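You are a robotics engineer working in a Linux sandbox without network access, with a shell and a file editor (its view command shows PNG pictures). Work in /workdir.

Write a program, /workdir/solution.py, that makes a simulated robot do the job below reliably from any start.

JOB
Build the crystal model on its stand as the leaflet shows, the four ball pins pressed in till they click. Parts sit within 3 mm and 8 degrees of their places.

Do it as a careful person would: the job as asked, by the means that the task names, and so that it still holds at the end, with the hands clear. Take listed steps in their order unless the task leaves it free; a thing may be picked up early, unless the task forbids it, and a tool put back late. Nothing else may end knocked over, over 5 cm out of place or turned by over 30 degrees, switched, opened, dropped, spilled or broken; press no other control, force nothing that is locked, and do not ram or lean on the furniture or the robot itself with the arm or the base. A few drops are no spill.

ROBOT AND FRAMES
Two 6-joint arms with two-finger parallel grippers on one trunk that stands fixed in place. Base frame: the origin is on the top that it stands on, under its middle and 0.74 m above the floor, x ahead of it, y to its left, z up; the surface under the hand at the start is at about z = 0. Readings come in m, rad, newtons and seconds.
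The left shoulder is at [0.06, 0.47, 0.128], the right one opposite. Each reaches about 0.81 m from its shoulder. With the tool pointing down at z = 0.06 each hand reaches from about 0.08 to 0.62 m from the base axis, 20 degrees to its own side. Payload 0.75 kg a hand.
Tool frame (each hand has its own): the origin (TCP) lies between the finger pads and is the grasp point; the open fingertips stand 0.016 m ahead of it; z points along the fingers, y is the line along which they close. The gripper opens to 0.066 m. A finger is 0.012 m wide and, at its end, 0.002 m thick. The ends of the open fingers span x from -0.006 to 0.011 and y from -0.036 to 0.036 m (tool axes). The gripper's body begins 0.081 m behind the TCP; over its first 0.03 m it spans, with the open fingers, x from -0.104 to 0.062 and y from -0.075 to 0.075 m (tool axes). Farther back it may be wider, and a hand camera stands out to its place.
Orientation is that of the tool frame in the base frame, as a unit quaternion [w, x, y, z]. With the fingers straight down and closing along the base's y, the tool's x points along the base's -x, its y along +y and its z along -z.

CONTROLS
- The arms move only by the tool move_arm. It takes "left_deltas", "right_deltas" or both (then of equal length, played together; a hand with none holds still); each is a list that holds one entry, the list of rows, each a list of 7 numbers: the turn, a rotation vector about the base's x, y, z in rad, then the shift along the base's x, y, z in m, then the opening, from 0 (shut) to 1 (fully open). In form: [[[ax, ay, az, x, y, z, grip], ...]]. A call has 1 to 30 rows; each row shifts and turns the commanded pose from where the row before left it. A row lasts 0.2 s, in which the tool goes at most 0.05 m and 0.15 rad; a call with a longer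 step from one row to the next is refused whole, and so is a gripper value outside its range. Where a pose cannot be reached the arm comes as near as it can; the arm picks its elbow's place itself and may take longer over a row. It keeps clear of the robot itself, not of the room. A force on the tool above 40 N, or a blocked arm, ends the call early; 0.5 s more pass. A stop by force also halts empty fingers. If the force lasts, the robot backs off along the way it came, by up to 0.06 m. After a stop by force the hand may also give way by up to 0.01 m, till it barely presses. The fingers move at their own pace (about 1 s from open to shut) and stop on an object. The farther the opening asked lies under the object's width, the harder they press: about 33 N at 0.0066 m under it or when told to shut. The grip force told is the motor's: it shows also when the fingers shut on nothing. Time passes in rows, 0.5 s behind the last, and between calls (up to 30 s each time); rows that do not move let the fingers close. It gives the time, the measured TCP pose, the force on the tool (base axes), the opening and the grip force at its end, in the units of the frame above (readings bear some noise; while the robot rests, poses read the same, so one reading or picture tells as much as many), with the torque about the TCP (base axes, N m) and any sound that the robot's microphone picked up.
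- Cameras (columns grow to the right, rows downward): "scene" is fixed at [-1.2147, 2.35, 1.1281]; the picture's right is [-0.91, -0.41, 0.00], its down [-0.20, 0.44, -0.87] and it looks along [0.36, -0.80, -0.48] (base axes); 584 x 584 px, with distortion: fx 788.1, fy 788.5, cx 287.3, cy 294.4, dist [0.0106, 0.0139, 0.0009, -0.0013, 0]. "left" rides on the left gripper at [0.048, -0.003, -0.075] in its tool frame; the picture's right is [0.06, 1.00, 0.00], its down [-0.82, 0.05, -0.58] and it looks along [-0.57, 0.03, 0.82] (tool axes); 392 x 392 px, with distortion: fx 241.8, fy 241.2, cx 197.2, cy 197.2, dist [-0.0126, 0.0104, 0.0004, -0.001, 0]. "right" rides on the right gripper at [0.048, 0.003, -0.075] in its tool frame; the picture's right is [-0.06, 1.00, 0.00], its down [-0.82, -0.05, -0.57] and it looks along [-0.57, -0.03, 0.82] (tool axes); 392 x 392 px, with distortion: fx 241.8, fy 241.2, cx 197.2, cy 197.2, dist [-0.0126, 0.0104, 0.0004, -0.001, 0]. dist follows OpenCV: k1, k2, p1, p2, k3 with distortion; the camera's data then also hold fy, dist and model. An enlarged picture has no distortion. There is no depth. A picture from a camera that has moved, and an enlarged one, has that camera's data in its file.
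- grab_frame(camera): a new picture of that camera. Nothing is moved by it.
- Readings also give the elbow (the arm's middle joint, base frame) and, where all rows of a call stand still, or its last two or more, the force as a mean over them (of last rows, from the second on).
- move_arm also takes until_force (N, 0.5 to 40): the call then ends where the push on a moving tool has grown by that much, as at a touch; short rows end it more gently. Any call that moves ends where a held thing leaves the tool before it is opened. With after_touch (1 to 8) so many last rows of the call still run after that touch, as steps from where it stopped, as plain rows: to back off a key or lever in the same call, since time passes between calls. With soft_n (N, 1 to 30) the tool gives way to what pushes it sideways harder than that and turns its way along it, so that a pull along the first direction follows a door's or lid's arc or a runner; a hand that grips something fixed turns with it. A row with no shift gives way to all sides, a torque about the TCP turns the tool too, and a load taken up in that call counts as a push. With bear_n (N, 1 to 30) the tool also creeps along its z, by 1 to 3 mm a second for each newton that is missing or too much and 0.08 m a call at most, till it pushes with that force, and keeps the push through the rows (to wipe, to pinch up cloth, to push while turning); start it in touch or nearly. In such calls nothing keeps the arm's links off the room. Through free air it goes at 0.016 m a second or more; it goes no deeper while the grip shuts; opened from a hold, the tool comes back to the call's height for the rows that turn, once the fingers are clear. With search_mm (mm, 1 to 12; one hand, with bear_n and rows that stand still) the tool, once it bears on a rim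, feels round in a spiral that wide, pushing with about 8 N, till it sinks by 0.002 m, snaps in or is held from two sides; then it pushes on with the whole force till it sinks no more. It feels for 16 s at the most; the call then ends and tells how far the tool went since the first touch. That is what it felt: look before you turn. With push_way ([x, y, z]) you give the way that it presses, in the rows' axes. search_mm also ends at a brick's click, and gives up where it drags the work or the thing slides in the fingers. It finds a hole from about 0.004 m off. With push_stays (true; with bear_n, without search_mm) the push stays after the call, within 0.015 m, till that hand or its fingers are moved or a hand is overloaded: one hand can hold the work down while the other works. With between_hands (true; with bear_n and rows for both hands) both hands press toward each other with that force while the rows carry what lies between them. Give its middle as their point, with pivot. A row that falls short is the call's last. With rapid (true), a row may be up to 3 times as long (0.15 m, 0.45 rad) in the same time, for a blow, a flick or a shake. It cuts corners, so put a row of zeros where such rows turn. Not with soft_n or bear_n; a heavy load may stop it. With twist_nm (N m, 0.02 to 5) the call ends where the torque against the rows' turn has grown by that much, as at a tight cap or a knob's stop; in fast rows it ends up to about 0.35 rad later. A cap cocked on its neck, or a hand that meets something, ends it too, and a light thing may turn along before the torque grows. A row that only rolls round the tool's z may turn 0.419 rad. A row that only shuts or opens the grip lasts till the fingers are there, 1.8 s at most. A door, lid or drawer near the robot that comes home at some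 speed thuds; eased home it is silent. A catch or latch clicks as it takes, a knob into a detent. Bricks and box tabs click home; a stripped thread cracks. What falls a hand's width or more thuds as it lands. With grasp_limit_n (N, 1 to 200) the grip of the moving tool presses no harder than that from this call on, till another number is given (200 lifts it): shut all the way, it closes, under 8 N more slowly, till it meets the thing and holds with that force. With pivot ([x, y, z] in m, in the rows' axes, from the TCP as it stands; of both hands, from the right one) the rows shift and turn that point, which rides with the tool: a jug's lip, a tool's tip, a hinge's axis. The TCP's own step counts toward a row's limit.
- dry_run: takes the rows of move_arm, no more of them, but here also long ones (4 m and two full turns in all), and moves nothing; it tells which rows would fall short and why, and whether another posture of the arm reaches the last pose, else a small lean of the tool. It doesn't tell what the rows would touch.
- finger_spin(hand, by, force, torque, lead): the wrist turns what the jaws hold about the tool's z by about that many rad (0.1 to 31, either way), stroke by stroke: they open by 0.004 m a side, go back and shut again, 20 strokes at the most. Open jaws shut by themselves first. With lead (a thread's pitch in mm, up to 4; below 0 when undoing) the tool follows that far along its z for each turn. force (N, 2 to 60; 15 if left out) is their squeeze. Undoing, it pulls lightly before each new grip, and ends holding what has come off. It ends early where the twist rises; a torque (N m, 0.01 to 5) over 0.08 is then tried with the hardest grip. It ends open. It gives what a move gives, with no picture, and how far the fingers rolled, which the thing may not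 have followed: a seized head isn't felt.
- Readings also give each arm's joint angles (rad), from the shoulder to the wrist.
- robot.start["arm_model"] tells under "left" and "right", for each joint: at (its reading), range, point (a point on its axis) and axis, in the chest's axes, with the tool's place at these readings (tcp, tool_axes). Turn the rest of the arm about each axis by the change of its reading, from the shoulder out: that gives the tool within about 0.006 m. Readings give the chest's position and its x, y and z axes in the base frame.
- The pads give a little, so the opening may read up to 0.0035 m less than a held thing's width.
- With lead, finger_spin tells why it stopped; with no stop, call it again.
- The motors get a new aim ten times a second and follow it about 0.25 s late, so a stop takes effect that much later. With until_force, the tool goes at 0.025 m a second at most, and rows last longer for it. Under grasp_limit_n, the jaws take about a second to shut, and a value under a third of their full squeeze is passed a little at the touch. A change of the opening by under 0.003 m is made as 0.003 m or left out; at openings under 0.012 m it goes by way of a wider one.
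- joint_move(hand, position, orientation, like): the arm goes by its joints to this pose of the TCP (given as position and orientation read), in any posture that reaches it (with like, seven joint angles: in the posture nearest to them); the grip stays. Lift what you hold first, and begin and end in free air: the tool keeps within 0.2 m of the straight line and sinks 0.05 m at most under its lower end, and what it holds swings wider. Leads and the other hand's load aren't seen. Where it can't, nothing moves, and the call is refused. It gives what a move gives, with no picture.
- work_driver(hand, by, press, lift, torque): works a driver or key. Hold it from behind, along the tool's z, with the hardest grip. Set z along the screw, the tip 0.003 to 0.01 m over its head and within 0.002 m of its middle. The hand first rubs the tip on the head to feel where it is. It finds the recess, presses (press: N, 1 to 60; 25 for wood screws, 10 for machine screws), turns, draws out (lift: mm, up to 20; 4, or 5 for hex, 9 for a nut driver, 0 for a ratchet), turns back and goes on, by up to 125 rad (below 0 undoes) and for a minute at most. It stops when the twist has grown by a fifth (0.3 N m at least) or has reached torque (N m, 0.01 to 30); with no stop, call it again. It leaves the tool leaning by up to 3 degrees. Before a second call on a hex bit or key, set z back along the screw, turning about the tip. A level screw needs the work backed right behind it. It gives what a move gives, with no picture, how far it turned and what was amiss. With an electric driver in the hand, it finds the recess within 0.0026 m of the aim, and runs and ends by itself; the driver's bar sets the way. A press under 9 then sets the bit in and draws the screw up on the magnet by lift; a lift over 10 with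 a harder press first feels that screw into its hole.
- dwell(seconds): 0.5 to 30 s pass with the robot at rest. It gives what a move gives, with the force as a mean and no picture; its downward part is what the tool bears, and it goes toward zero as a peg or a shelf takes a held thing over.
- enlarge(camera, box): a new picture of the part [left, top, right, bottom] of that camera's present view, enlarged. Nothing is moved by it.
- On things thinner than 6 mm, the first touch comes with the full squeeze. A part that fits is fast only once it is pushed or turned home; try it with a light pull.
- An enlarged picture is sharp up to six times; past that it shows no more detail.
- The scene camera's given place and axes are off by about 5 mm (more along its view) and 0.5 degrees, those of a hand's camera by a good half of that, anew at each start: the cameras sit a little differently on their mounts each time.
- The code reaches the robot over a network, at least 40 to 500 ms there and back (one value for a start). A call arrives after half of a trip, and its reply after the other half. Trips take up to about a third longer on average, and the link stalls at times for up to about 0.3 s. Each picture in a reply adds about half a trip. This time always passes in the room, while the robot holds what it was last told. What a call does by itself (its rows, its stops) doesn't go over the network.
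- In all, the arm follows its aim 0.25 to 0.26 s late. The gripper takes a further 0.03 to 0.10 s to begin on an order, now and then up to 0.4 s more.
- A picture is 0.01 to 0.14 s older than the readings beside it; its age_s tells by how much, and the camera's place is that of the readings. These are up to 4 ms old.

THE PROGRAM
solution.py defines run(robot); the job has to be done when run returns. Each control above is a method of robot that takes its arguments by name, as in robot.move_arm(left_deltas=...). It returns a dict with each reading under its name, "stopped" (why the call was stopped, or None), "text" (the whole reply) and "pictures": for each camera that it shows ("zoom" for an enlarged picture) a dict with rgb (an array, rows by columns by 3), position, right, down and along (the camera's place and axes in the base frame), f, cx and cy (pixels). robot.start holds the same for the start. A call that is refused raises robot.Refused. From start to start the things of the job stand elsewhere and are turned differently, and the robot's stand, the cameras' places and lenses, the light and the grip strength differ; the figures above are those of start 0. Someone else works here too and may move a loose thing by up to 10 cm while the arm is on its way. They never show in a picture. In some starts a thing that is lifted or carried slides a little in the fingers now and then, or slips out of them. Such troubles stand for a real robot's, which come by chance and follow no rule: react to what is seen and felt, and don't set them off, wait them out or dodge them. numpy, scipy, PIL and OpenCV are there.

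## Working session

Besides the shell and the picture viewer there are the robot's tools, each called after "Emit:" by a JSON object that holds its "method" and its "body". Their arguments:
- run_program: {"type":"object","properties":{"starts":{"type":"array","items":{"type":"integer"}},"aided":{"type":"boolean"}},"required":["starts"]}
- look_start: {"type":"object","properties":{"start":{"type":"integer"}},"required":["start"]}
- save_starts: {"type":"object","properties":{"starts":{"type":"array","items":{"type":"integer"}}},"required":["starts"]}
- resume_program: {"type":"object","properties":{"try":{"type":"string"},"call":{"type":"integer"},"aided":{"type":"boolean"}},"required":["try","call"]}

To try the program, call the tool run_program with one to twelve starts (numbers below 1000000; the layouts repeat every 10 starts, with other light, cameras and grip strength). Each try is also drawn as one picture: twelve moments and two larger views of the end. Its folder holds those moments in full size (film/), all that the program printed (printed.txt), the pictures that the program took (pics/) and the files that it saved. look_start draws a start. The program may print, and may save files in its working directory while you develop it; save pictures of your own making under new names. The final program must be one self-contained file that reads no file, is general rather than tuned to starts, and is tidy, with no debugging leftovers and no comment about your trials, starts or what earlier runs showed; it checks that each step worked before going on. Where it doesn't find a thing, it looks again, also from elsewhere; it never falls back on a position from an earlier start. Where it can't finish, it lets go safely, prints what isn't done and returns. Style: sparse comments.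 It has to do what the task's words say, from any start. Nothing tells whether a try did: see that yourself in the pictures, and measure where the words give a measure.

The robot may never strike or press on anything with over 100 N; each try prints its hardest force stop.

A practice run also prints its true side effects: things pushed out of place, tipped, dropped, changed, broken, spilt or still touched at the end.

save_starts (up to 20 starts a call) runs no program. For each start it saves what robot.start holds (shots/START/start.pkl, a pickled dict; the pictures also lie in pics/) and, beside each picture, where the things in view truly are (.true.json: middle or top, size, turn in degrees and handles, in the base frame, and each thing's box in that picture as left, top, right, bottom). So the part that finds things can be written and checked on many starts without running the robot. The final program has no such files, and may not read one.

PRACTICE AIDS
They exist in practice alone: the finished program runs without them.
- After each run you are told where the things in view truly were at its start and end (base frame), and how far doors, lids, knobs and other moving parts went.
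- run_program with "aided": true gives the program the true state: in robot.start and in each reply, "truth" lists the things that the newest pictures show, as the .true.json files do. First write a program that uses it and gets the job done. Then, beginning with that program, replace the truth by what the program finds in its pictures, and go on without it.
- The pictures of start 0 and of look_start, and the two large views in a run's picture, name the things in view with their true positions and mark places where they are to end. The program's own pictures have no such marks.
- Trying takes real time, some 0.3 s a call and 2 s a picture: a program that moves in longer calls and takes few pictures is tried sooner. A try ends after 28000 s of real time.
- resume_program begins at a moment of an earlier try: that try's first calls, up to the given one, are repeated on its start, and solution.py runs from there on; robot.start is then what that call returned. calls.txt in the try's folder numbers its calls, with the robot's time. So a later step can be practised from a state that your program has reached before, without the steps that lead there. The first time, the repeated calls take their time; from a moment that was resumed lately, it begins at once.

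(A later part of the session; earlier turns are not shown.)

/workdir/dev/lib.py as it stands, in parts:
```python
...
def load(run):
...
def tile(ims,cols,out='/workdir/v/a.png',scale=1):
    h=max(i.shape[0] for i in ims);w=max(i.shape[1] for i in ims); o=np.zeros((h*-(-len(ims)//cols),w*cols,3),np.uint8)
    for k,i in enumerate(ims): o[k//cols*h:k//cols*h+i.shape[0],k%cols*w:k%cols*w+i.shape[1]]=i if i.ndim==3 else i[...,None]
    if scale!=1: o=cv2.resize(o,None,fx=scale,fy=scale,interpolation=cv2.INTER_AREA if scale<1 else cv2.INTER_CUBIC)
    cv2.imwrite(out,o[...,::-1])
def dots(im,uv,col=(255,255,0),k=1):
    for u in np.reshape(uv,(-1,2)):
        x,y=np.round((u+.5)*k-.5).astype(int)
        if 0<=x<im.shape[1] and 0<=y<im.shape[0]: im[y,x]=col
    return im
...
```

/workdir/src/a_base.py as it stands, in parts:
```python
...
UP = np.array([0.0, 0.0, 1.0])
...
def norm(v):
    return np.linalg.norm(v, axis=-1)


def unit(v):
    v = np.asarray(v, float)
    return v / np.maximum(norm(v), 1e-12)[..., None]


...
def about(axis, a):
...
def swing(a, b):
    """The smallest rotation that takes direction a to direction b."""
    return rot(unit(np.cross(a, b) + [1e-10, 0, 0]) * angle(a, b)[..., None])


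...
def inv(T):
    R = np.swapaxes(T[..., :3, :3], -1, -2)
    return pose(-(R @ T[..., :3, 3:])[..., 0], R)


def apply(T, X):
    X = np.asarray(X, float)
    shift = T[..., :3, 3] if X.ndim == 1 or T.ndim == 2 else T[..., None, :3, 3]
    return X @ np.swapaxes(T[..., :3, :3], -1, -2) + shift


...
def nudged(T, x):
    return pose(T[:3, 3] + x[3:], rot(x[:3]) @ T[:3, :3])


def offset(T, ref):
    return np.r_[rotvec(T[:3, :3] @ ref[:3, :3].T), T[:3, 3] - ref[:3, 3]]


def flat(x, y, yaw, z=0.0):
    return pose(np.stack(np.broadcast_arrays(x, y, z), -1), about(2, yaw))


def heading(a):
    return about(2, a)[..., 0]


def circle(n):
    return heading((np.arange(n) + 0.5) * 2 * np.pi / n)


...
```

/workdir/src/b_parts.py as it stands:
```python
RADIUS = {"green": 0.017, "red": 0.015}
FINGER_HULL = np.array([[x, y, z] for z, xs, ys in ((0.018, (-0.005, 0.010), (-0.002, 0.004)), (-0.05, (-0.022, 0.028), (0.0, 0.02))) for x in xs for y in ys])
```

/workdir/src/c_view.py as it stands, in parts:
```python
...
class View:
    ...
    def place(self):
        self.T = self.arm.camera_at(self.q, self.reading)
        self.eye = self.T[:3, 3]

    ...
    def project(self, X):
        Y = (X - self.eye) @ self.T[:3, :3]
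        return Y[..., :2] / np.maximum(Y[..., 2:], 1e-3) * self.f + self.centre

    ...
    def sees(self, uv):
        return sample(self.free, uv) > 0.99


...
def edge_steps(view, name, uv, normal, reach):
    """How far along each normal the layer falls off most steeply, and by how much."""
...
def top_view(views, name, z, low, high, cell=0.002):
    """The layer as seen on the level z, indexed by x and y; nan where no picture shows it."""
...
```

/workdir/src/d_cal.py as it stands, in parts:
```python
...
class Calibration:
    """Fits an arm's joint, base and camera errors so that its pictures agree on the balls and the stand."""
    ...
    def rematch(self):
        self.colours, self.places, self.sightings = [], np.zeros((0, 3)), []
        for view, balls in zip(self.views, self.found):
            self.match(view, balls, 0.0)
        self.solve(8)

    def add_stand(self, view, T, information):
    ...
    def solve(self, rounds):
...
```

View /workdir/v/a.png

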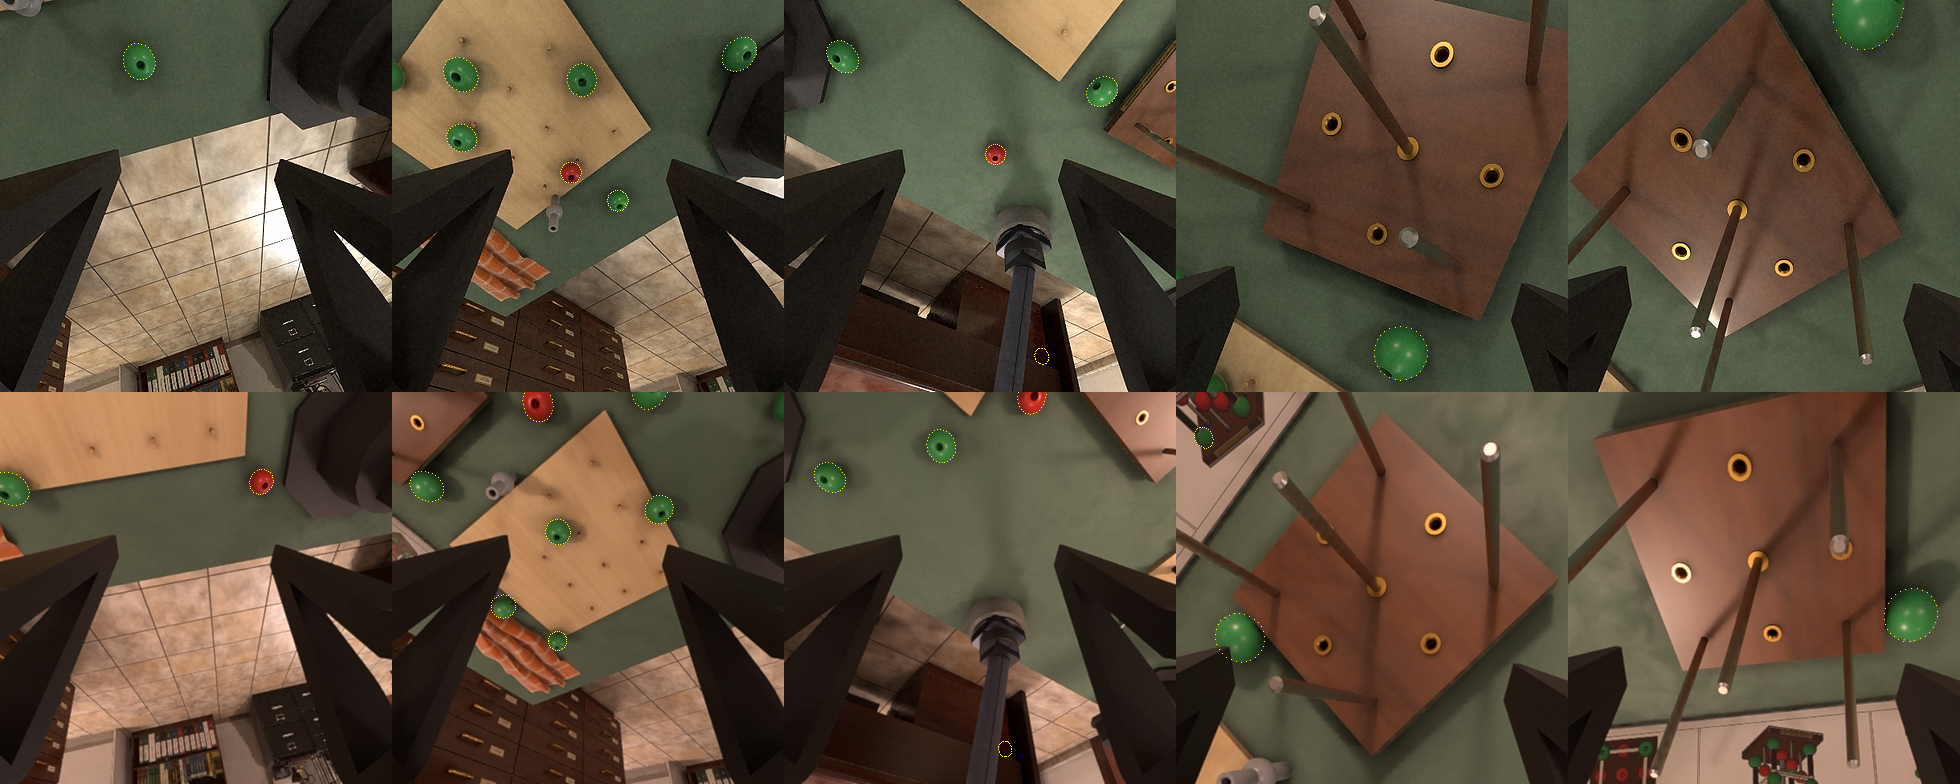

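```bash
cd /workdir; cat > src/c_wfit.py <<'EOF'


# ---------------------------------------------------------------- outlines
# An outline is a list of (layer, points, tangents, outward directions) in a thing's own frame.

def ring(layer, centre, radius, n=20, sign=1, keep=None):
    out = circle(n) if keep is None else circle(n)[keep(circle(n))]
    return layer, centre + radius * out, np.cross(UP, out), sign * out


def line(layer, a, b, out, n=16):
    return layer, np.linspace(a, b, n), np.tile(unit(np.subtract(b, a)), (n, 1)), np.tile(out, (n, 1))


def flanks(layer, eye, radius, z0, z1, n=16):
    bearing, wide = np.arctan2(eye[1], eye[0]), np.arccos(min(radius / (norm(eye[:2]) + 1e-9), 1))
    sides = heading(bearing + np.array([-wide, wide])) if wide > 0.3 else []
    return [line(layer, radius * out + z0 * UP, radius * out + z1 * UP, out, n) for out in sides]


def ends(layer, eye, radius, half):
    """The arcs of a cylinder's two ends that belong to its silhouette."""
    return [ring(layer, s * half * UP, radius, 28, keep=lambda out: (out @ eye > radius) != (s * eye[2] > half))
            for s in (-1, 1)]


def limb(layer, eye, radius, clear=1.0, n=64):
    tip = radius / norm(eye)
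    out = (circle(n) * np.sqrt(max(1 - tip * tip, 0)) + tip * UP) @ swing(UP, eye).T
    out = out[np.abs(out[:, 2]) <= clear]
    return layer, radius * out, np.cross(unit(eye), out), out


def traced(view, outline, T, solids):
    """The outline's points that this picture shows, with their pixels and outward normals."""
    for layer, X, tangent, out in outline(apply(inv(T), view.eye)):
        uv, along, outward = (view.project(apply(T, X + 1e-4 * d)) for d in (0, tangent, out))
        normal = unit(along - uv)[:, ::-1] * [1, -1]
        normal *= np.sign(np.sum(normal * (outward - uv), 1))[:, None]
        X = apply(T, X)
        shown = view.sees(uv) & ~hidden(view.eye, X, solids)
        if shown.any():
            yield layer, X[shown], uv[shown], normal[shown]


def hidden(eye, X, solids):
    if solids is None or not len(solids) or not len(X):
        return np.zeros(len(X), bool)
    ray, to = unit(X - eye), solids[:, :3] - eye
    depth = ray @ to.T
    return np.any((norm(to) ** 2 - depth ** 2 < solids[:, 3] ** 2) & (depth > 0)
                  & (depth < norm(X - eye)[:, None] - 0.004), 1)


class Fit:
    """Moves an outline onto the edges in the pictures, starting from a pose known to within a spread."""

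    def __init__(self, outline, T, views, spread, reach=0.004, solids=None):
        start, prior = T, np.diag(1 / np.asarray(spread, float) ** 2)
        for scale in (1, 1, 0.6, 0.6, 0.35, 0.2, 0, 0):
            H, g, self.points, self.hits = np.zeros((6, 6)), np.zeros(6), 0, {}
            for view in views:
                for layer, X, uv, normal in traced(view, outline, T, solids):
                    depth = (X - view.eye) @ view.T[:3, 2]
                    pixels = max(2.5, scale * reach * view.f / depth.mean(), 0.0004 * view.f / depth.mean())
                    step, fall = edge_steps(view, layer, uv, normal, pixels)
                    plane = np.c_[normal * view.f, -np.sum(normal * (uv - view.centre), 1)] @ view.T[:3, :3].T
                    J = np.c_[np.cross(X - T[:3, 3], plane), plane] / depth[:, None]
                    w = np.clip(fall / 0.08 - 0.3, 0, 1) / (1 + (step / (0.45 * pixels)) ** 2) ** 2
                    H += J.T @ (J * w[:, None]) / (0.5 * pixels) ** 2
                    g += J.T @ (w * step) / (0.5 * pixels) ** 2
                    self.points += len(X)
                    self.hits[layer] = self.hits.get(layer, 0) + int(np.sum(w > 0.25))
            T = nudged(T, np.linalg.solve(H + prior, g - prior @ offset(T, start)))
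        self.T, self.information = T, H
        self.support = sum(self.hits.values()) / max(self.points, 25)


def best_patch(image, X, weight, reach, yaws):
    """Where, and at which yaw, a pattern (+1 inside, -1 around it) fits a top view best."""
    cell = X[1, 0, 0] - X[0, 0, 0]
    k = np.arange(-int(reach / cell), int(reach / cell) + 1) * cell
    grid = np.stack(np.meshgrid(k, k, indexing="ij"), -1)
    known, values = np.isfinite(image).astype(np.float32), np.nan_to_num(image).astype(np.float32)
    best = (-np.inf, None)
    for yaw in yaws:
        kernel, score, share = weight(*np.moveaxis(grid @ about(2, yaw)[:2, :2], -1, 0)), 0, 1
        for sign in (1, -1):
            part = (kernel * sign > 0).astype(np.float32)
            total, count = (cv2.filter2D(a, -1, part / part.sum(), borderType=cv2.BORDER_CONSTANT)
                            for a in (values, known))
            score, share = score + sign * total / np.maximum(count, 0.05), np.minimum(share, count)
        score = score * np.sqrt(share.clip(0)) * (share > 0.2)
        i, j = np.unravel_index(score.argmax(), score.shape)
        if score[i, j] > best[0]:
            best = (score[i, j], flat(*X[i, j, :2], yaw))
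    return best


def rectangle(a, b, band=0.01):
    def weight(x, y):
        d = np.maximum(np.abs(x) - a, np.abs(y) - b)
        return -np.sign(d) * (np.abs(d) < band)
    return weight, np.hypot(a + band, b + band)
EOF
cat >> src/b_parts.py <<'EOF'
CORNERS = circle(4) * 0.05 * np.sqrt(2)
SOCKETS = heading(np.arange(4) * np.pi / 2) * 0.05
GEO=dict(deck=.018,half=.075,sock=.006,sockz=.019,tip=.151,tipr=.0025,mid=.151,bore=.003)
def stand_outline(eye):
    G=GEO
    parts = [ring("brass", c + G['sockz'] * UP, G['sock']) for c in [*SOCKETS,np.zeros(3)]]
    parts += [ring("light", c + G['tip'] * UP, G['tipr']) for c in CORNERS]+[ring("light", G['mid'] * UP, G['tipr'])]
    for out in SOCKETS / 0.05:
        along, z = 0.07 * np.cross(UP, out), G['deck'] if out @ eye < 0.075 else 0.002
        if out @ eye < 0.075: parts.append(line("wood", G['half'] * out - along + z * UP, G['half'] * out + along + z * UP, out))
    return parts
EOF
cat > dev/t.py <<'EOF'
from lib import *
ims=[];D=[]
for s in range(20,30):
    arms,views,log=load(f'007_start{s}'); t=time.time()
    for a in arms.values():
        C=Calibration(a); V=[v for v in views if v.arm is a]
        for v in V[:13]: v.place(); C.add(v)
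        C.rematch()
        im,X=top_view(V[:13],'wood',.018,(.05,-.3),(.6,.3)); lt,_=top_view(V[:13],'light',.018,(.05,-.3),(.6,.3))
        sc,T=best_patch(im.clip(-.1,.4),X,*rectangle(.075,.075),np.radians(np.arange(0,90,3)))
        sup=[]
        for v in V[13:]:
            v.place(); C.add(v)
            F=Fit(stand_outline,T,[v],[.02,.02,.03,.006,.006,.006],.01); sup.append(F.support)
            if F.support>.5: C.add_stand(v,F.T,F.information); T=flat(*C.stands[-1])
        C.rematch()
        e=np.array([offset(v.T@seen,flat(*C.stands[k])) for v,k,seen,W in C.stand_sightings])*1000
        tip=np.array([apply(v.T@seen,[0,0,.15])-apply(flat(*C.stands[k]),[0,0,.15]) for v,k,seen,W in C.stand_sightings])*1000
        print(s,a.side,round(sc,2),np.array(sup),len(C.stands),np.sqrt((e**2).mean(0)),np.sqrt((tip**2).mean(0)))
        D+=[(v,v.T@seen) for v,k,seen,W in C.stand_sightings]
        if s in(20,21,28) :
            for v,k,seen,W in C.stand_sightings[2:3]:
                im=cv2.resize(v.rgb,None,fx=1.6,fy=1.6,interpolation=cv2.INTER_CUBIC)
                for l,X,uv,n in traced(v,stand_outline,v.T@seen,None): dots(im,uv,(0,255,255),1.6)
                ims.append(im)
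tile(ims,3)
for v,T in D: v.layers={}; v.arm.robot=None
pickle.dump([(dict(v.__dict__,arm=v.arm.cast),T) for v,T in D],open('stand.pkl','wb'))
EOF
cd dev; time python3 t.py
```

```text
20 left 0.21 [0.58 0.69 0.63 0.66 0.57 0.62 0.61 0.8  0.66 0.72] 1 [5.9  4.41 3.11 0.42 0.62 1.08] [0.67 0.69 1.08]
20 right 0.24 [0.53 0.65 0.59 0.66 0.52 0.8  0.6  0.62 0.68 0.63] 1 [4.71 6.14 2.71 0.52 0.55 1.47] [0.6  0.51 1.47]
21 left 0.26 [0.61 0.78 0.71 0.73 0.69 0.63 0.6  0.83 0.76 0.74] 1 [7.48 5.   2.57 0.29 0.47 0.79] [0.83 0.81 0.78]
21 right 0.27 [0.64 0.53 0.54 0.62 0.5  0.71 0.6  0.59 0.65 0.66] 1 [3.55 7.25 3.03 0.74 0.31 1.07] [0.78 0.36 1.07]
22 left 0.19 [0.47 0.64 0.56 0.71 0.59 0.76 0.63 0.69 0.76 0.65] 1 [5.7  6.28 2.77 0.36 0.54 1.17] [0.64 0.6  1.17]
22 right 0.24 [0.58 0.65 0.57 0.64 0.57 0.73 0.57 0.63 0.62 0.74] 1 [4.33 5.2  2.53 0.43 0.48 1.38] [0.62 0.4  1.38]
23 left 0.26 [0.6  0.75 0.67 0.59 0.81 0.49 0.72 0.47 0.73 0.5 ] 1 [4.36 7.11 3.88 0.59 0.47 1.04] [0.78 0.66 1.04]
23 right 0.21 [0.53 0.72 0.78 0.58 0.65 0.72 0.71 0.54 0.72 0.52] 1 [2.87 5.6  2.82 0.53 0.42 1.3 ] [0.58 0.24 1.31]
24 left 0.24 [0.5  0.69 0.46 0.48 0.59 0.69 0.43 0.69 0.69 0.6 ] 1 [6.41 9.58 2.33 0.83 0.94 1.28] [1.14 0.69 1.29]
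24 right 0.2 [0.17 0.42 0.7  0.68 0.79 0.65 0.77 0.59 0.69 0.7 ] 1 [9.83 7.92 3.24 0.37 0.35 0.87] [1.   1.18 0.86]
25 left 0.24 [0.61 0.73 0.67 0.59 0.84 0.5  0.75 0.56 0.69 0.68] 1 [4.12 8.   3.   0.39 0.78 1.87] [0.96 0.52 1.86]
25 right 0.2 [0.69 0.56 0.77 0.54 0.66 0.74 0.66 0.69 0.72 0.66] 1 [3.91 6.67 3.57 0.33 0.38 0.99] [0.83 0.53 0.99]
26 left 0.22 [0.57 0.71 0.67 0.5  0.64 0.42 0.55 0.46 0.57 0.62] 1 [5.37 8.18 2.73 0.7  0.54 1.26] [1.05 0.65 1.26]
26 right 0.27 [0.71 0.78 0.61 0.65 0.67 0.77 0.52 0.72 0.73 0.7 ] 1 [2.4  7.01 2.77 0.37 0.49 1.17] [0.93 0.34 1.16]
27 left 0.26 [0.55 0.74 0.67 0.68 0.76 0.72 0.61 0.82 0.76 0.63] 1 [5.2  5.79 2.77 0.33 0.65 1.02] [0.76 0.5  1.02]
27 right 0.24 [0.51 0.66 0.55 0.52 0.53 0.79 0.58 0.52 0.54 0.74] 1 [6.16 6.69 2.58 0.76 0.52 1.69] [0.52 0.52 1.69]
28 left 0.2 [0.6  0.55 0.61 0.59 0.75 0.59 0.6  0.58 0.63 0.71] 1 [5.82 6.44 2.49 0.42 0.5  0.99] [0.61 0.58 0.99]
28 right 0.25 [0.63 0.56 0.6  0.82 0.57 0.74 0.61 0.57 0.66 0.71] 1 [4.38 4.76 3.32 0.31 0.51 1.04] [0.56 0.43 1.05]
29 left 0.26 [0.06 0.05 0.05 0.03 0.04 0.04 0.02 0.04 0.02 0.02] 0 nan nan
29 right 0.21 [0.22 0.08 0.18 0.13 0.07 0.16 0.09 0.09 0.15 0.05] 0 nan nan/workdir/dev/t.py:19: RuntimeWarning: Mean of empty slice.
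  print(s,a.side,round(sc,2),np.array(sup),len(C.stands),np.sqrt((e**2).mean(0)),np.sqrt((tip**2).mean(0)))
numpy/_core/_methods.py:144: RuntimeWarning: invalid value encountered in scalar divide
  ret = ret.dtype.type(ret / rcount)

real	1m5.819s
user	1m4.932s
sys	0m1.185s
```

View /workdir/v/a.png

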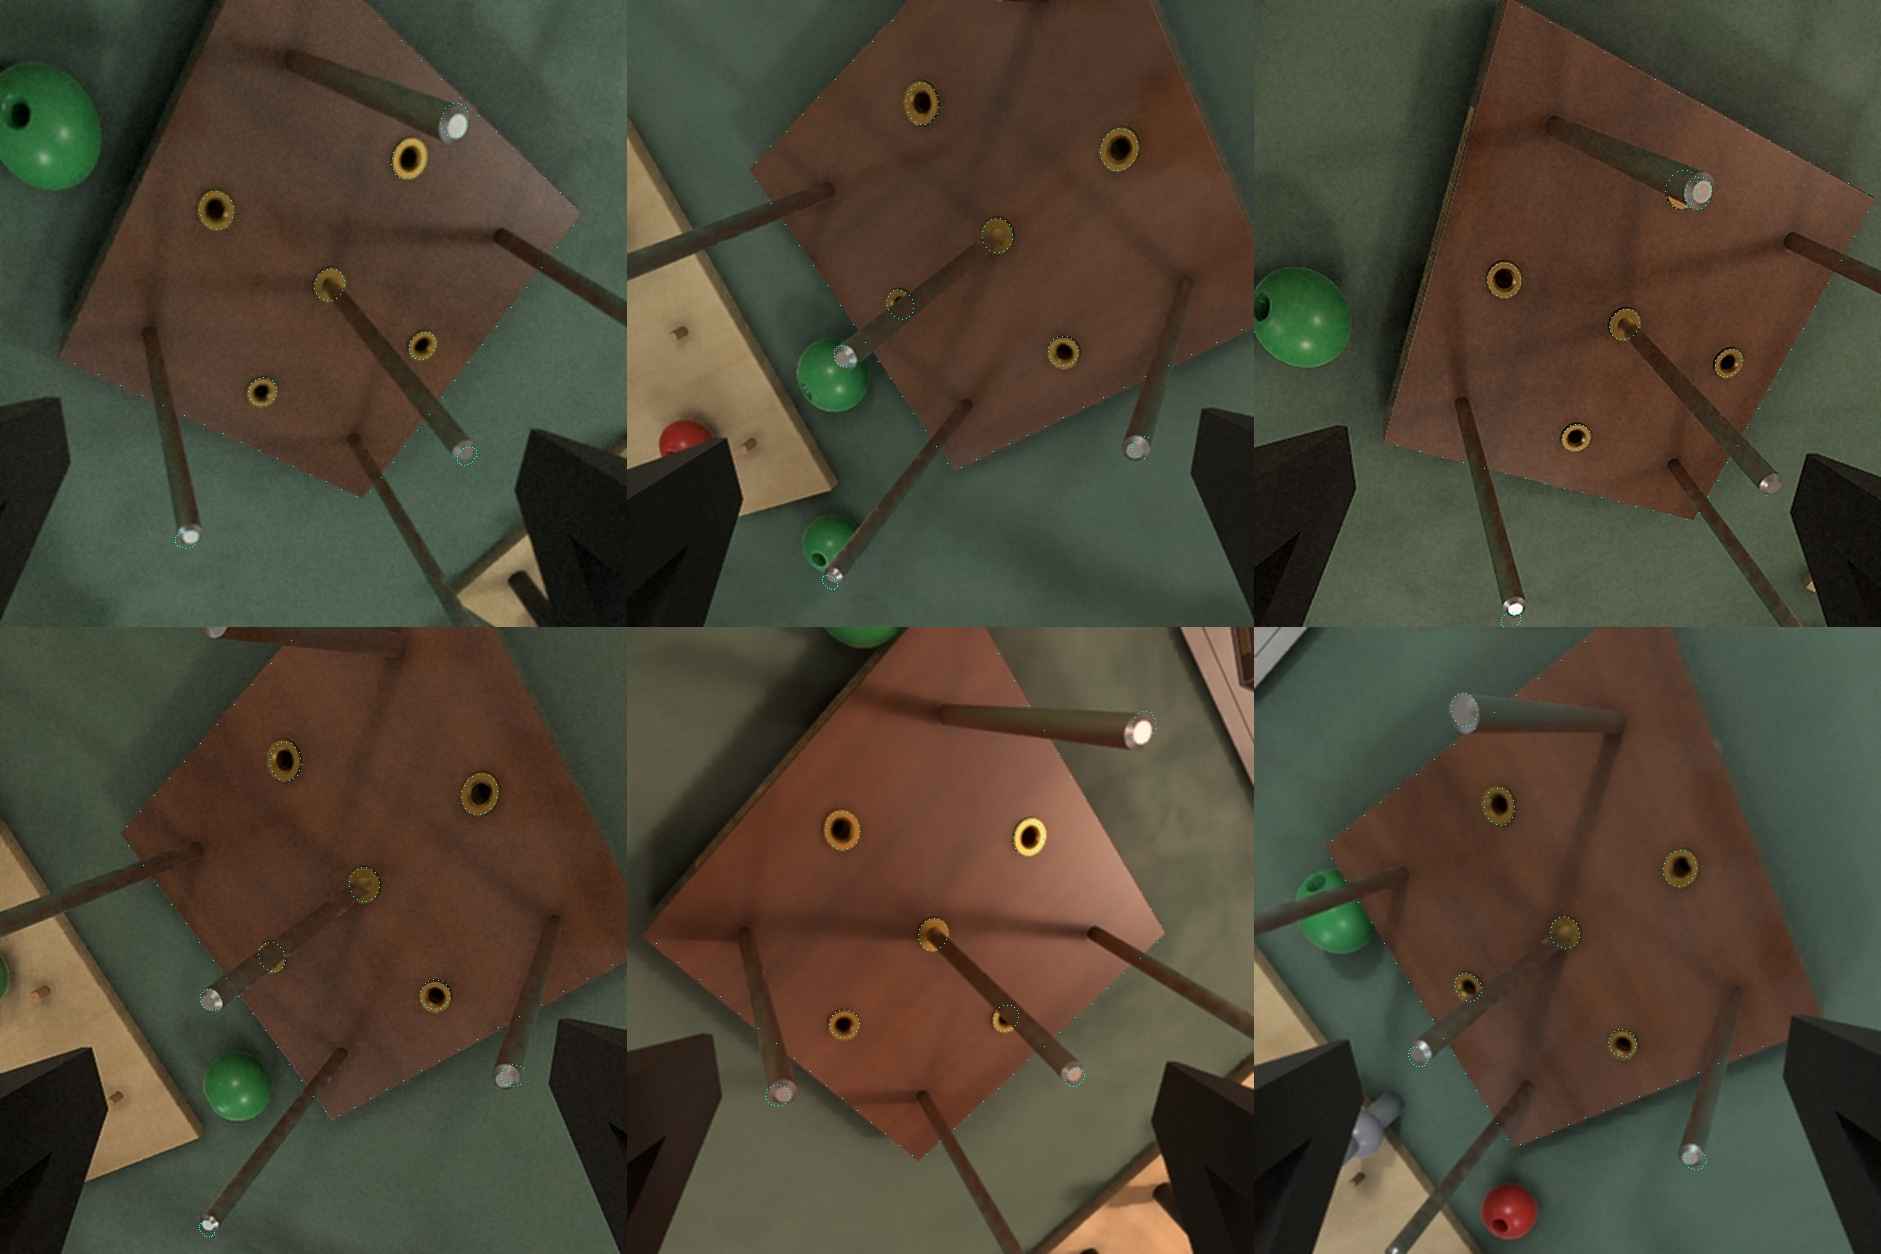

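```bash
cd /workdir && ls -la . src dev runs && wc -l src/*.py dev/*.py && cat src/a_base.py src/b_arm.py src/b_parts.py
```

```text
.:
total 52
drwxr-xr-x  9 agent agent  4096 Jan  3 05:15 .
drwxr-xr-x 22 root  root   4096 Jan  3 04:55 ..
drwxr-xr-x  2 agent agent  4096 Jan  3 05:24 dev
drwxr-xr-x  2 agent agent  4096 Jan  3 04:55 pics
drwxr-xr-x 21 agent agent  4096 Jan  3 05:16 runs
drwxr-xr-x 22 agent agent  4096 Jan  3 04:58 shots
-rw-r--r--  1 agent agent 12976 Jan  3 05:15 solution.py
drwxr-xr-x  2 agent agent  4096 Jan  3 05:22 src
drwxr-xr-x  3 agent agent  4096 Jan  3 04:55 start0
drwxr-xr-x  2 agent agent  4096 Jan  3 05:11 v

dev:
total 185164
drwxr-xr-x 2 agent agent      4096 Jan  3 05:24 .
drwxr-xr-x 9 agent agent      4096 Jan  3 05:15 ..
-rw-r--r-- 1 agent agent      1448 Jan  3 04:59 base0.py
-rw-r--r-- 1 agent agent   8314303 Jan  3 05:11 glob.pkl
-rw-r--r-- 1 agent agent      4850 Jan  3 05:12 kin.py
-rw-r--r-- 1 agent agent      1673 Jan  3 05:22 lib.py
-rw-r--r-- 1 agent agent       632 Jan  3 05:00 mont.py
-rw-r--r-- 1 agent agent       954 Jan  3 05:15 rec.py
-rw-r--r-- 1 agent agent 181238587 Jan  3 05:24 stand.pkl
-rw-r--r-- 1 agent agent       758 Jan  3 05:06 stitch.py
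-rw-r--r-- 1 agent agent      1587 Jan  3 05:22 t.py
-rw-r--r-- 1 agent agent      2280 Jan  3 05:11 t2.py
-rw-r--r-- 1 agent agent      2557 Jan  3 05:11 t3.py
-rw-r--r-- 1 agent agent      1813 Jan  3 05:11 t4.py

runs:
total 84
drwxr-xr-x 21 agent agent 4096 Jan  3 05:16 .
drwxr-xr-x  9 agent agent 4096 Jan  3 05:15 ..
drwxr-xr-x  3 agent agent 4096 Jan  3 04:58 002_start1
drwxr-xr-x  4 agent agent 4096 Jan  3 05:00 003_start0
drwxr-xr-x  4 agent agent 4096 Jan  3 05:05 004_start0
drwxr-xr-x  4 agent agent 4096 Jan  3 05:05 004_start1
drwxr-xr-x  4 agent agent 4096 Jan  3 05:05 004_start2
drwxr-xr-x  4 agent agent 4096 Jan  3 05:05 004_start3
drwxr-xr-x  4 agent agent 4096 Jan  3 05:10 005_start0
drwxr-xr-x  4 agent agent 4096 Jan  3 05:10 005_start4
drwxr-xr-x  4 agent agent 4096 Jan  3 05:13 006_start0
drwxr-xr-x  4 agent agent 4096 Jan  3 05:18 007_start20
drwxr-xr-x  4 agent agent 4096 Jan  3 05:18 007_start21
drwxr-xr-x  4 agent agent 4096 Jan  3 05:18 007_start22
drwxr-xr-x  4 agent agent 4096 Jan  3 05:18 007_start23
drwxr-xr-x  4 agent agent 4096 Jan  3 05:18 007_start24
drwxr-xr-x  4 agent agent 4096 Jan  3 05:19 007_start25
drwxr-xr-x  4 agent agent 4096 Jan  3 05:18 007_start26
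drwxr-xr-x  4 agent agent 4096 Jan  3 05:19 007_start27
drwxr-xr-x  4 agent agent 4096 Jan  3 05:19 007_start28
drwxr-xr-x  4 agent agent 4096 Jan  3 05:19 007_start29

src:
total 48
drwxr-xr-x 2 agent agent 4096 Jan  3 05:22 .
drwxr-xr-x 9 agent agent 4096 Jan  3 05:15 ..
-rw-r--r-- 1 agent agent 2612 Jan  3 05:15 a_base.py
-rw-r--r-- 1 agent agent 7452 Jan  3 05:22 b_arm.py
-rw-r--r-- 1 agent agent  890 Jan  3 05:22 b_parts.py
-rw-r--r-- 1 agent agent 7081 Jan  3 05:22 c_view.py
-rw-r--r-- 1 agent agent 5121 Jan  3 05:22 c_wfit.py
-rw-r--r-- 1 agent agent 4525 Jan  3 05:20 d_cal.py
  100 src/a_base.py
  148 src/b_arm.py
   13 src/b_parts.py
  152 src/c_view.py
  104 src/c_wfit.py
   85 src/d_cal.py
   23 dev/base0.py
   78 dev/kin.py
   30 dev/lib.py
   14 dev/mont.py
   20 dev/rec.py
   15 dev/stitch.py
   28 dev/t.py
   39 dev/t2.py
   44 dev/t3.py
   25 dev/t4.py
  918 total
"""Builds the perovskite cell on its stand, in the leaflet's order.

Both hand cameras first survey the table; those pictures also calibrate the arms. Each part is then measured
where it lies, gripped so that the same hold suits the stand, measured again in the hand, fitted and checked.
Lengths are in m, poses are 4 x 4 matrices in the base frame, and a part's own z is its bore or shaft.
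"""
import cv2
import numpy as np
from scipy import ndimage
from scipy.spatial.transform import Rotation

UP = np.array([0.0, 0.0, 1.0])


# ---------------------------------------------------------------- geometry

def norm(v):
    return np.linalg.norm(v, axis=-1)


def unit(v):
    v = np.asarray(v, float)
    return v / np.maximum(norm(v), 1e-12)[..., None]


def angle(a, b):
    return np.arccos(np.clip(np.sum(unit(a) * unit(b), -1), -1, 1))


def rot(v):
    v = np.array(v, float)
    return Rotation.from_rotvec(v.reshape(-1, 3)).as_matrix().reshape(v.shape[:-1] + (3, 3))


def rotvec(R):
    return Rotation.from_matrix(R).as_rotvec()


def about(axis, a):
    a = np.asarray(a, float)
    i, j = (axis + 1) % 3, (axis + 2) % 3
    R = np.zeros(a.shape + (3, 3))
    R[..., axis, axis] = 1
    R[..., i, i] = R[..., j, j] = np.cos(a)
    R[..., j, i] = np.sin(a)
    R[..., i, j] = -R[..., j, i]
    return R


def swing(a, b):
    """The smallest rotation that takes direction a to direction b."""
    return rot(unit(np.cross(a, b) + [1e-10, 0, 0]) * angle(a, b)[..., None])


def pose(p=(0, 0, 0), R=np.eye(3)):
    p = np.asarray(p, float)
    T = np.zeros(np.broadcast_shapes(p.shape[:-1], R.shape[:-2]) + (4, 4))
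    T[..., :3, :3], T[..., :3, 3], T[..., 3, 3] = R, p, 1
    return T


def inv(T):
    R = np.swapaxes(T[..., :3, :3], -1, -2)
    return pose(-(R @ T[..., :3, 3:])[..., 0], R)


def apply(T, X):
    X = np.asarray(X, float)
    shift = T[..., :3, 3] if X.ndim == 1 or T.ndim == 2 else T[..., None, :3, 3]
    return X @ np.swapaxes(T[..., :3, :3], -1, -2) + shift


def shifted(T, d):
    return pose(T[..., :3, 3] + d, T[..., :3, :3])


def nudged(T, x):
    return pose(T[:3, 3] + x[3:], rot(x[:3]) @ T[:3, :3])


def offset(T, ref):
    return np.r_[rotvec(T[:3, :3] @ ref[:3, :3].T), T[:3, 3] - ref[:3, 3]]


def flat(x, y, yaw, z=0.0):
    return pose(np.stack(np.broadcast_arrays(x, y, z), -1), about(2, yaw))


def heading(a):
    return about(2, a)[..., 0]


def circle(n):
    return heading((np.arange(n) + 0.5) * 2 * np.pi / n)


def globe(n):
    k = np.arange(n) + 0.5
    z = 1 - 2 * k / n
    return heading(k * 2.399963) * np.sqrt(1 - z * z)[:, None] + z[:, None] * UP


# ---------------------------------------------------------------- arms

UPPER_ARM, FOREARM, HAND = np.array([0.05955, 0.0, 0.3]), 0.3, 0.19974
WRIST_TO_TOOL = np.array([[0.0, 0, 1], [0, 1, 0], [-1, 0, 0]])
Q_LOW = np.array([-2.0, -1.3, 0.5, -2.6, 0.3, -2.98])
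Q_HIGH = np.array([2.0, 1.17, 2.92, 2.6, 2.1, 2.98])
SAG = np.array([0, 0.0028, 0.0017, 0.011, 0.011, 0.0])           # rad per N m of gravity
FRICTION = np.array([0.003, 0.0145, 0.007, 0.002, 0.003, 0.0035])  # rad by which a joint trails its command
FULL_GAP = 0.066
# Spread of the calibration: joint offsets, joint flex, base turn and shift, camera turn and shift.
CAL_SPREAD = np.r_[0.03, 0.03, 0.03, 0.08, 0.08, 0.08, 1e-4, 0.003, 0.005, 0.01, 0.01, 0.01,
                   0.02, 0.02, 0.002, 0.015, 0.015, 0.01, [0.006] * 3, [0.004] * 3]


class Halt(Exception):
    """A step cannot go on as planned."""


class Arm:
    def __init__(self, robot, side):
        model = robot.start["arm_model"][side]
        self.robot, self.side = robot, side
        self.shoulder = np.add(robot.start["chest position"], model["point"][1])
        self.sign = np.sign(model["axis"][0][2])
        self.cal = np.zeros(len(CAL_SPREAD))
        self.grip, self.cast = 1.0, (0.0, 0.0)
        self.held = self.hold = None
        self.heard = ""
        self.read(robot.start)
        self.sync()

    def read(self, reply):
        w, x, y, z = reply[self.side + "_orientation"]
        self.reading = pose(reply[self.side + "_position"], Rotation.from_quat([x, y, z, w]).as_matrix())
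        self.q = np.delete(reply[self.side + "_joint angles"], 2)
        self.gap = reply[self.side + "_finger_gap"]
        self.force = np.array(reply[self.side + "_force"])

    def sync(self):
        self.command = self.q - SAG * self.gravity(self.q)

    def chain(self, q):
        """The nominal tool pose, and a point on each joint's axis with that axis."""
        q, s = np.asarray(q, float), self.sign
        waist = about(2, s * q[..., 0])
        elbow = self.shoulder + waist @ about(1, q[..., 1]) @ UPPER_ARM
        fore = waist @ about(1, q[..., 1] + q[..., 2] - np.pi / 2) @ about(0, s * q[..., 3])
        wrist = elbow + FOREARM * fore[..., 0]
        hand = fore @ about(1, q[..., 4]) @ about(0, s * q[..., 5])
        shoulder = np.broadcast_to(self.shoulder, elbow.shape)
        points = np.stack([shoulder, shoulder, elbow, wrist, wrist, wrist], -2)
        axes = np.stack([s * waist[..., 2], waist[..., 1], waist[..., 1], s * fore[..., 0], fore[..., 1],
                         s * hand[..., 0]], -2)
        return pose(wrist + HAND * hand[..., 0], hand @ WRIST_TO_TOOL), points, axes

    def gravity(self, q):
        T, points, axes = self.chain(q)
        shoulder, elbow, wrist = points[..., 1, :], points[..., 2, :], points[..., 3, :]
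        torque = np.zeros(np.shape(q))
        for joints, mass, centre in ((2, 0.79, 0.3 * shoulder + 0.7 * elbow), (3, 0.8, 0.45 * elbow + 0.55 * wrist),
                                     (6, 0.75, apply(T, [-0.02, 0, -0.1]))):
            moment = np.cross(centre[..., None, :] - points, -9.81 * mass * UP)
            torque[..., :joints] += np.sum(moment * axes, -1)[..., :joints]
        return torque

    def base(self):
        return pose(self.shoulder + self.cal[15:18], rot(self.cal[12:15])) @ pose(-self.shoulder)

    def bend(self, q):
        return self.cal[:6] + self.cal[6:12] * self.gravity(q)

    def tool_at(self, q):
        return self.base() @ self.chain(q + self.bend(q))[0]

    def tool(self):
        return self.tool_at(self.q) @ inv(self.chain(self.q)[0]) @ self.reading

    def camera_at(self, q, reading):
        return self.tool_at(q) @ pose(self.cal[21:24], rot(self.cal[18:21])) @ inv(self.chain(q)[0]) @ reading

    def camera_twists(self, q):
        """How each calibration value turns and shifts the camera, about the base's origin."""
        T, points, axes = self.chain(q + self.bend(q))

        def turns(axes, points):
            return np.c_[axes, np.cross(points, axes)]

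        joints, still = turns(axes, points), np.zeros((3, 3))
        return np.r_[joints, joints * self.gravity(q)[:, None], turns(np.eye(3), self.shoulder),
                     np.c_[still, np.eye(3)], turns(T[:3, :3].T, T[:3, 3]), np.c_[still, T[:3, :3].T]].T

    def joints_for(self, T):
        """Joint readings at which the tool truly has the pose T, and whether they are usable."""
        T, s = inv(self.base()) @ T, self.sign
        w = T[..., :3, 3] - HAND * T[..., :3, 2] - self.shoulder
        upper, crook, d = norm(UPPER_ARM), np.arctan2(UPPER_ARM[0], UPPER_ARM[2]), norm(w)
        yaw = np.arctan2(w[..., 1], w[..., 0])
        lift = angle(w, UP) - np.arccos(np.clip((upper ** 2 + d * d - FOREARM ** 2) / (2 * upper * d), -1, 1)) - crook
        elbow = np.arccos(np.clip((d * d - upper ** 2 - FOREARM ** 2) / (2 * upper * FOREARM), -1, 1)) + crook
        fore = about(2, yaw) @ about(1, lift + elbow - np.pi / 2)
        M = np.swapaxes(fore, -1, -2) @ T[..., :3, :3] @ WRIST_TO_TOOL.T
        true = np.stack([s * yaw, lift, elbow, s * np.arctan2(M[..., 1, 0], -M[..., 2, 0]),
                         np.arccos(np.clip(M[..., 0, 0], -1, 1)), s * np.arctan2(M[..., 0, 1], M[..., 0, 2])], -1)
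        q = true - self.bend(true - self.cal[:6])
        return q, np.all((q > Q_LOW) & (q < Q_HIGH), -1)

    def send(self, rows, **options):
        for i in range(0, len(rows), 30):
            chunk = [[*map(float, row), float(self.grip)] for row in rows[i:i + 30]]
            reply = self.robot.move_arm(**{self.side + "_deltas": [chunk]}, **options)
            self.read(reply)
            self.heard += reply["text"].lower()
            if reply["stopped"]:
                self.sync()
                raise Halt(f"the {self.side} arm was stopped: {reply['stopped']}")

    def follow(self, path, step=0.035, rest=1):
        """Moves through joint readings, with commands that lead them by the sag and the friction."""
        knots = np.array([self.q, *path])
        lead = np.clip(np.diff(knots, axis=0) / 0.002, -1, 1) * FRICTION
        knots = np.array([self.command, *(knots[1:] - SAG * self.gravity(knots[1:]) + lead)])
        self.steer(knots, step, rest)
        if np.abs(self.q - path[-1]).max() > 0.07:
            self.sync()
            raise Halt(f"the {self.side} arm fell short")

    def steer(self, knots, step, rest):
        fine = np.concatenate([np.linspace(a, b, 24, endpoint=False) for a, b in zip(knots, knots[1:])] + [knots[-1:]])
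        T = self.chain(fine)[0]
        cost = np.maximum.reduce([norm(np.diff(T[:, :3, 3], axis=0)) / step, norm(deltas(T)[:, :3]) / 0.135,
                                  np.abs(np.diff(fine, axis=0)).max(1) / 0.2]) + 1e-9
        run = np.r_[0, np.cumsum(cost)]
        marks = np.linspace(0, run[-1], int(np.ceil(run[-1])) + 1)
        if len(marks) > 3:
            marks = np.unique(np.r_[marks, 0.35 * marks[1], run[-1] - marks[1] * np.array([0.4, 0.1])])
        commands = np.stack([np.interp(marks, run, joint) for joint in fine.T], -1)
        self.command = knots[-1]
        self.send(np.r_[deltas(self.chain(commands)[0]), np.zeros((rest, 6))])

    def set_gap(self, gap, **options):
        self.grip = np.clip(gap / FULL_GAP, 0, 1)
        self.send(np.zeros((2, 6)), **options)


def deltas(T):
    return np.c_[rotvec(T[1:, :3, :3] @ np.swapaxes(T[:-1, :3, :3], 1, 2)), np.diff(T[:, :3, 3], axis=0)]
RADIUS = {"green": 0.017, "red": 0.015}
FINGER_HULL = np.array([[x, y, z] for z, xs, ys in ((0.018, (-0.005, 0.010), (-0.002, 0.004)), (-0.05, (-0.022, 0.028), (0.0, 0.02))) for x in xs for y in ys])
CORNERS = circle(4) * 0.05 * np.sqrt(2)
SOCKETS = heading(np.arange(4) * np.pi / 2) * 0.05
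GEO=dict(deck=.018,half=.075,sock=.006,sockz=.019,tip=.151,tipr=.0025,mid=.151,bore=.003)
def stand_outline(eye):
    G=GEO
    parts = [ring("brass", c + G['sockz'] * UP, G['sock']) for c in [*SOCKETS,np.zeros(3)]]
    parts += [ring("light", c + G['tip'] * UP, G['tipr']) for c in CORNERS]+[ring("light", G['mid'] * UP, G['tipr'])]
    for out in SOCKETS / 0.05:
        along, z = 0.07 * np.cross(UP, out), G['deck'] if out @ eye < 0.075 else 0.002
        if out @ eye < 0.075: parts.append(line("wood", G['half'] * out - along + z * UP, G['half'] * out + along + z * UP, out))
    return parts
```

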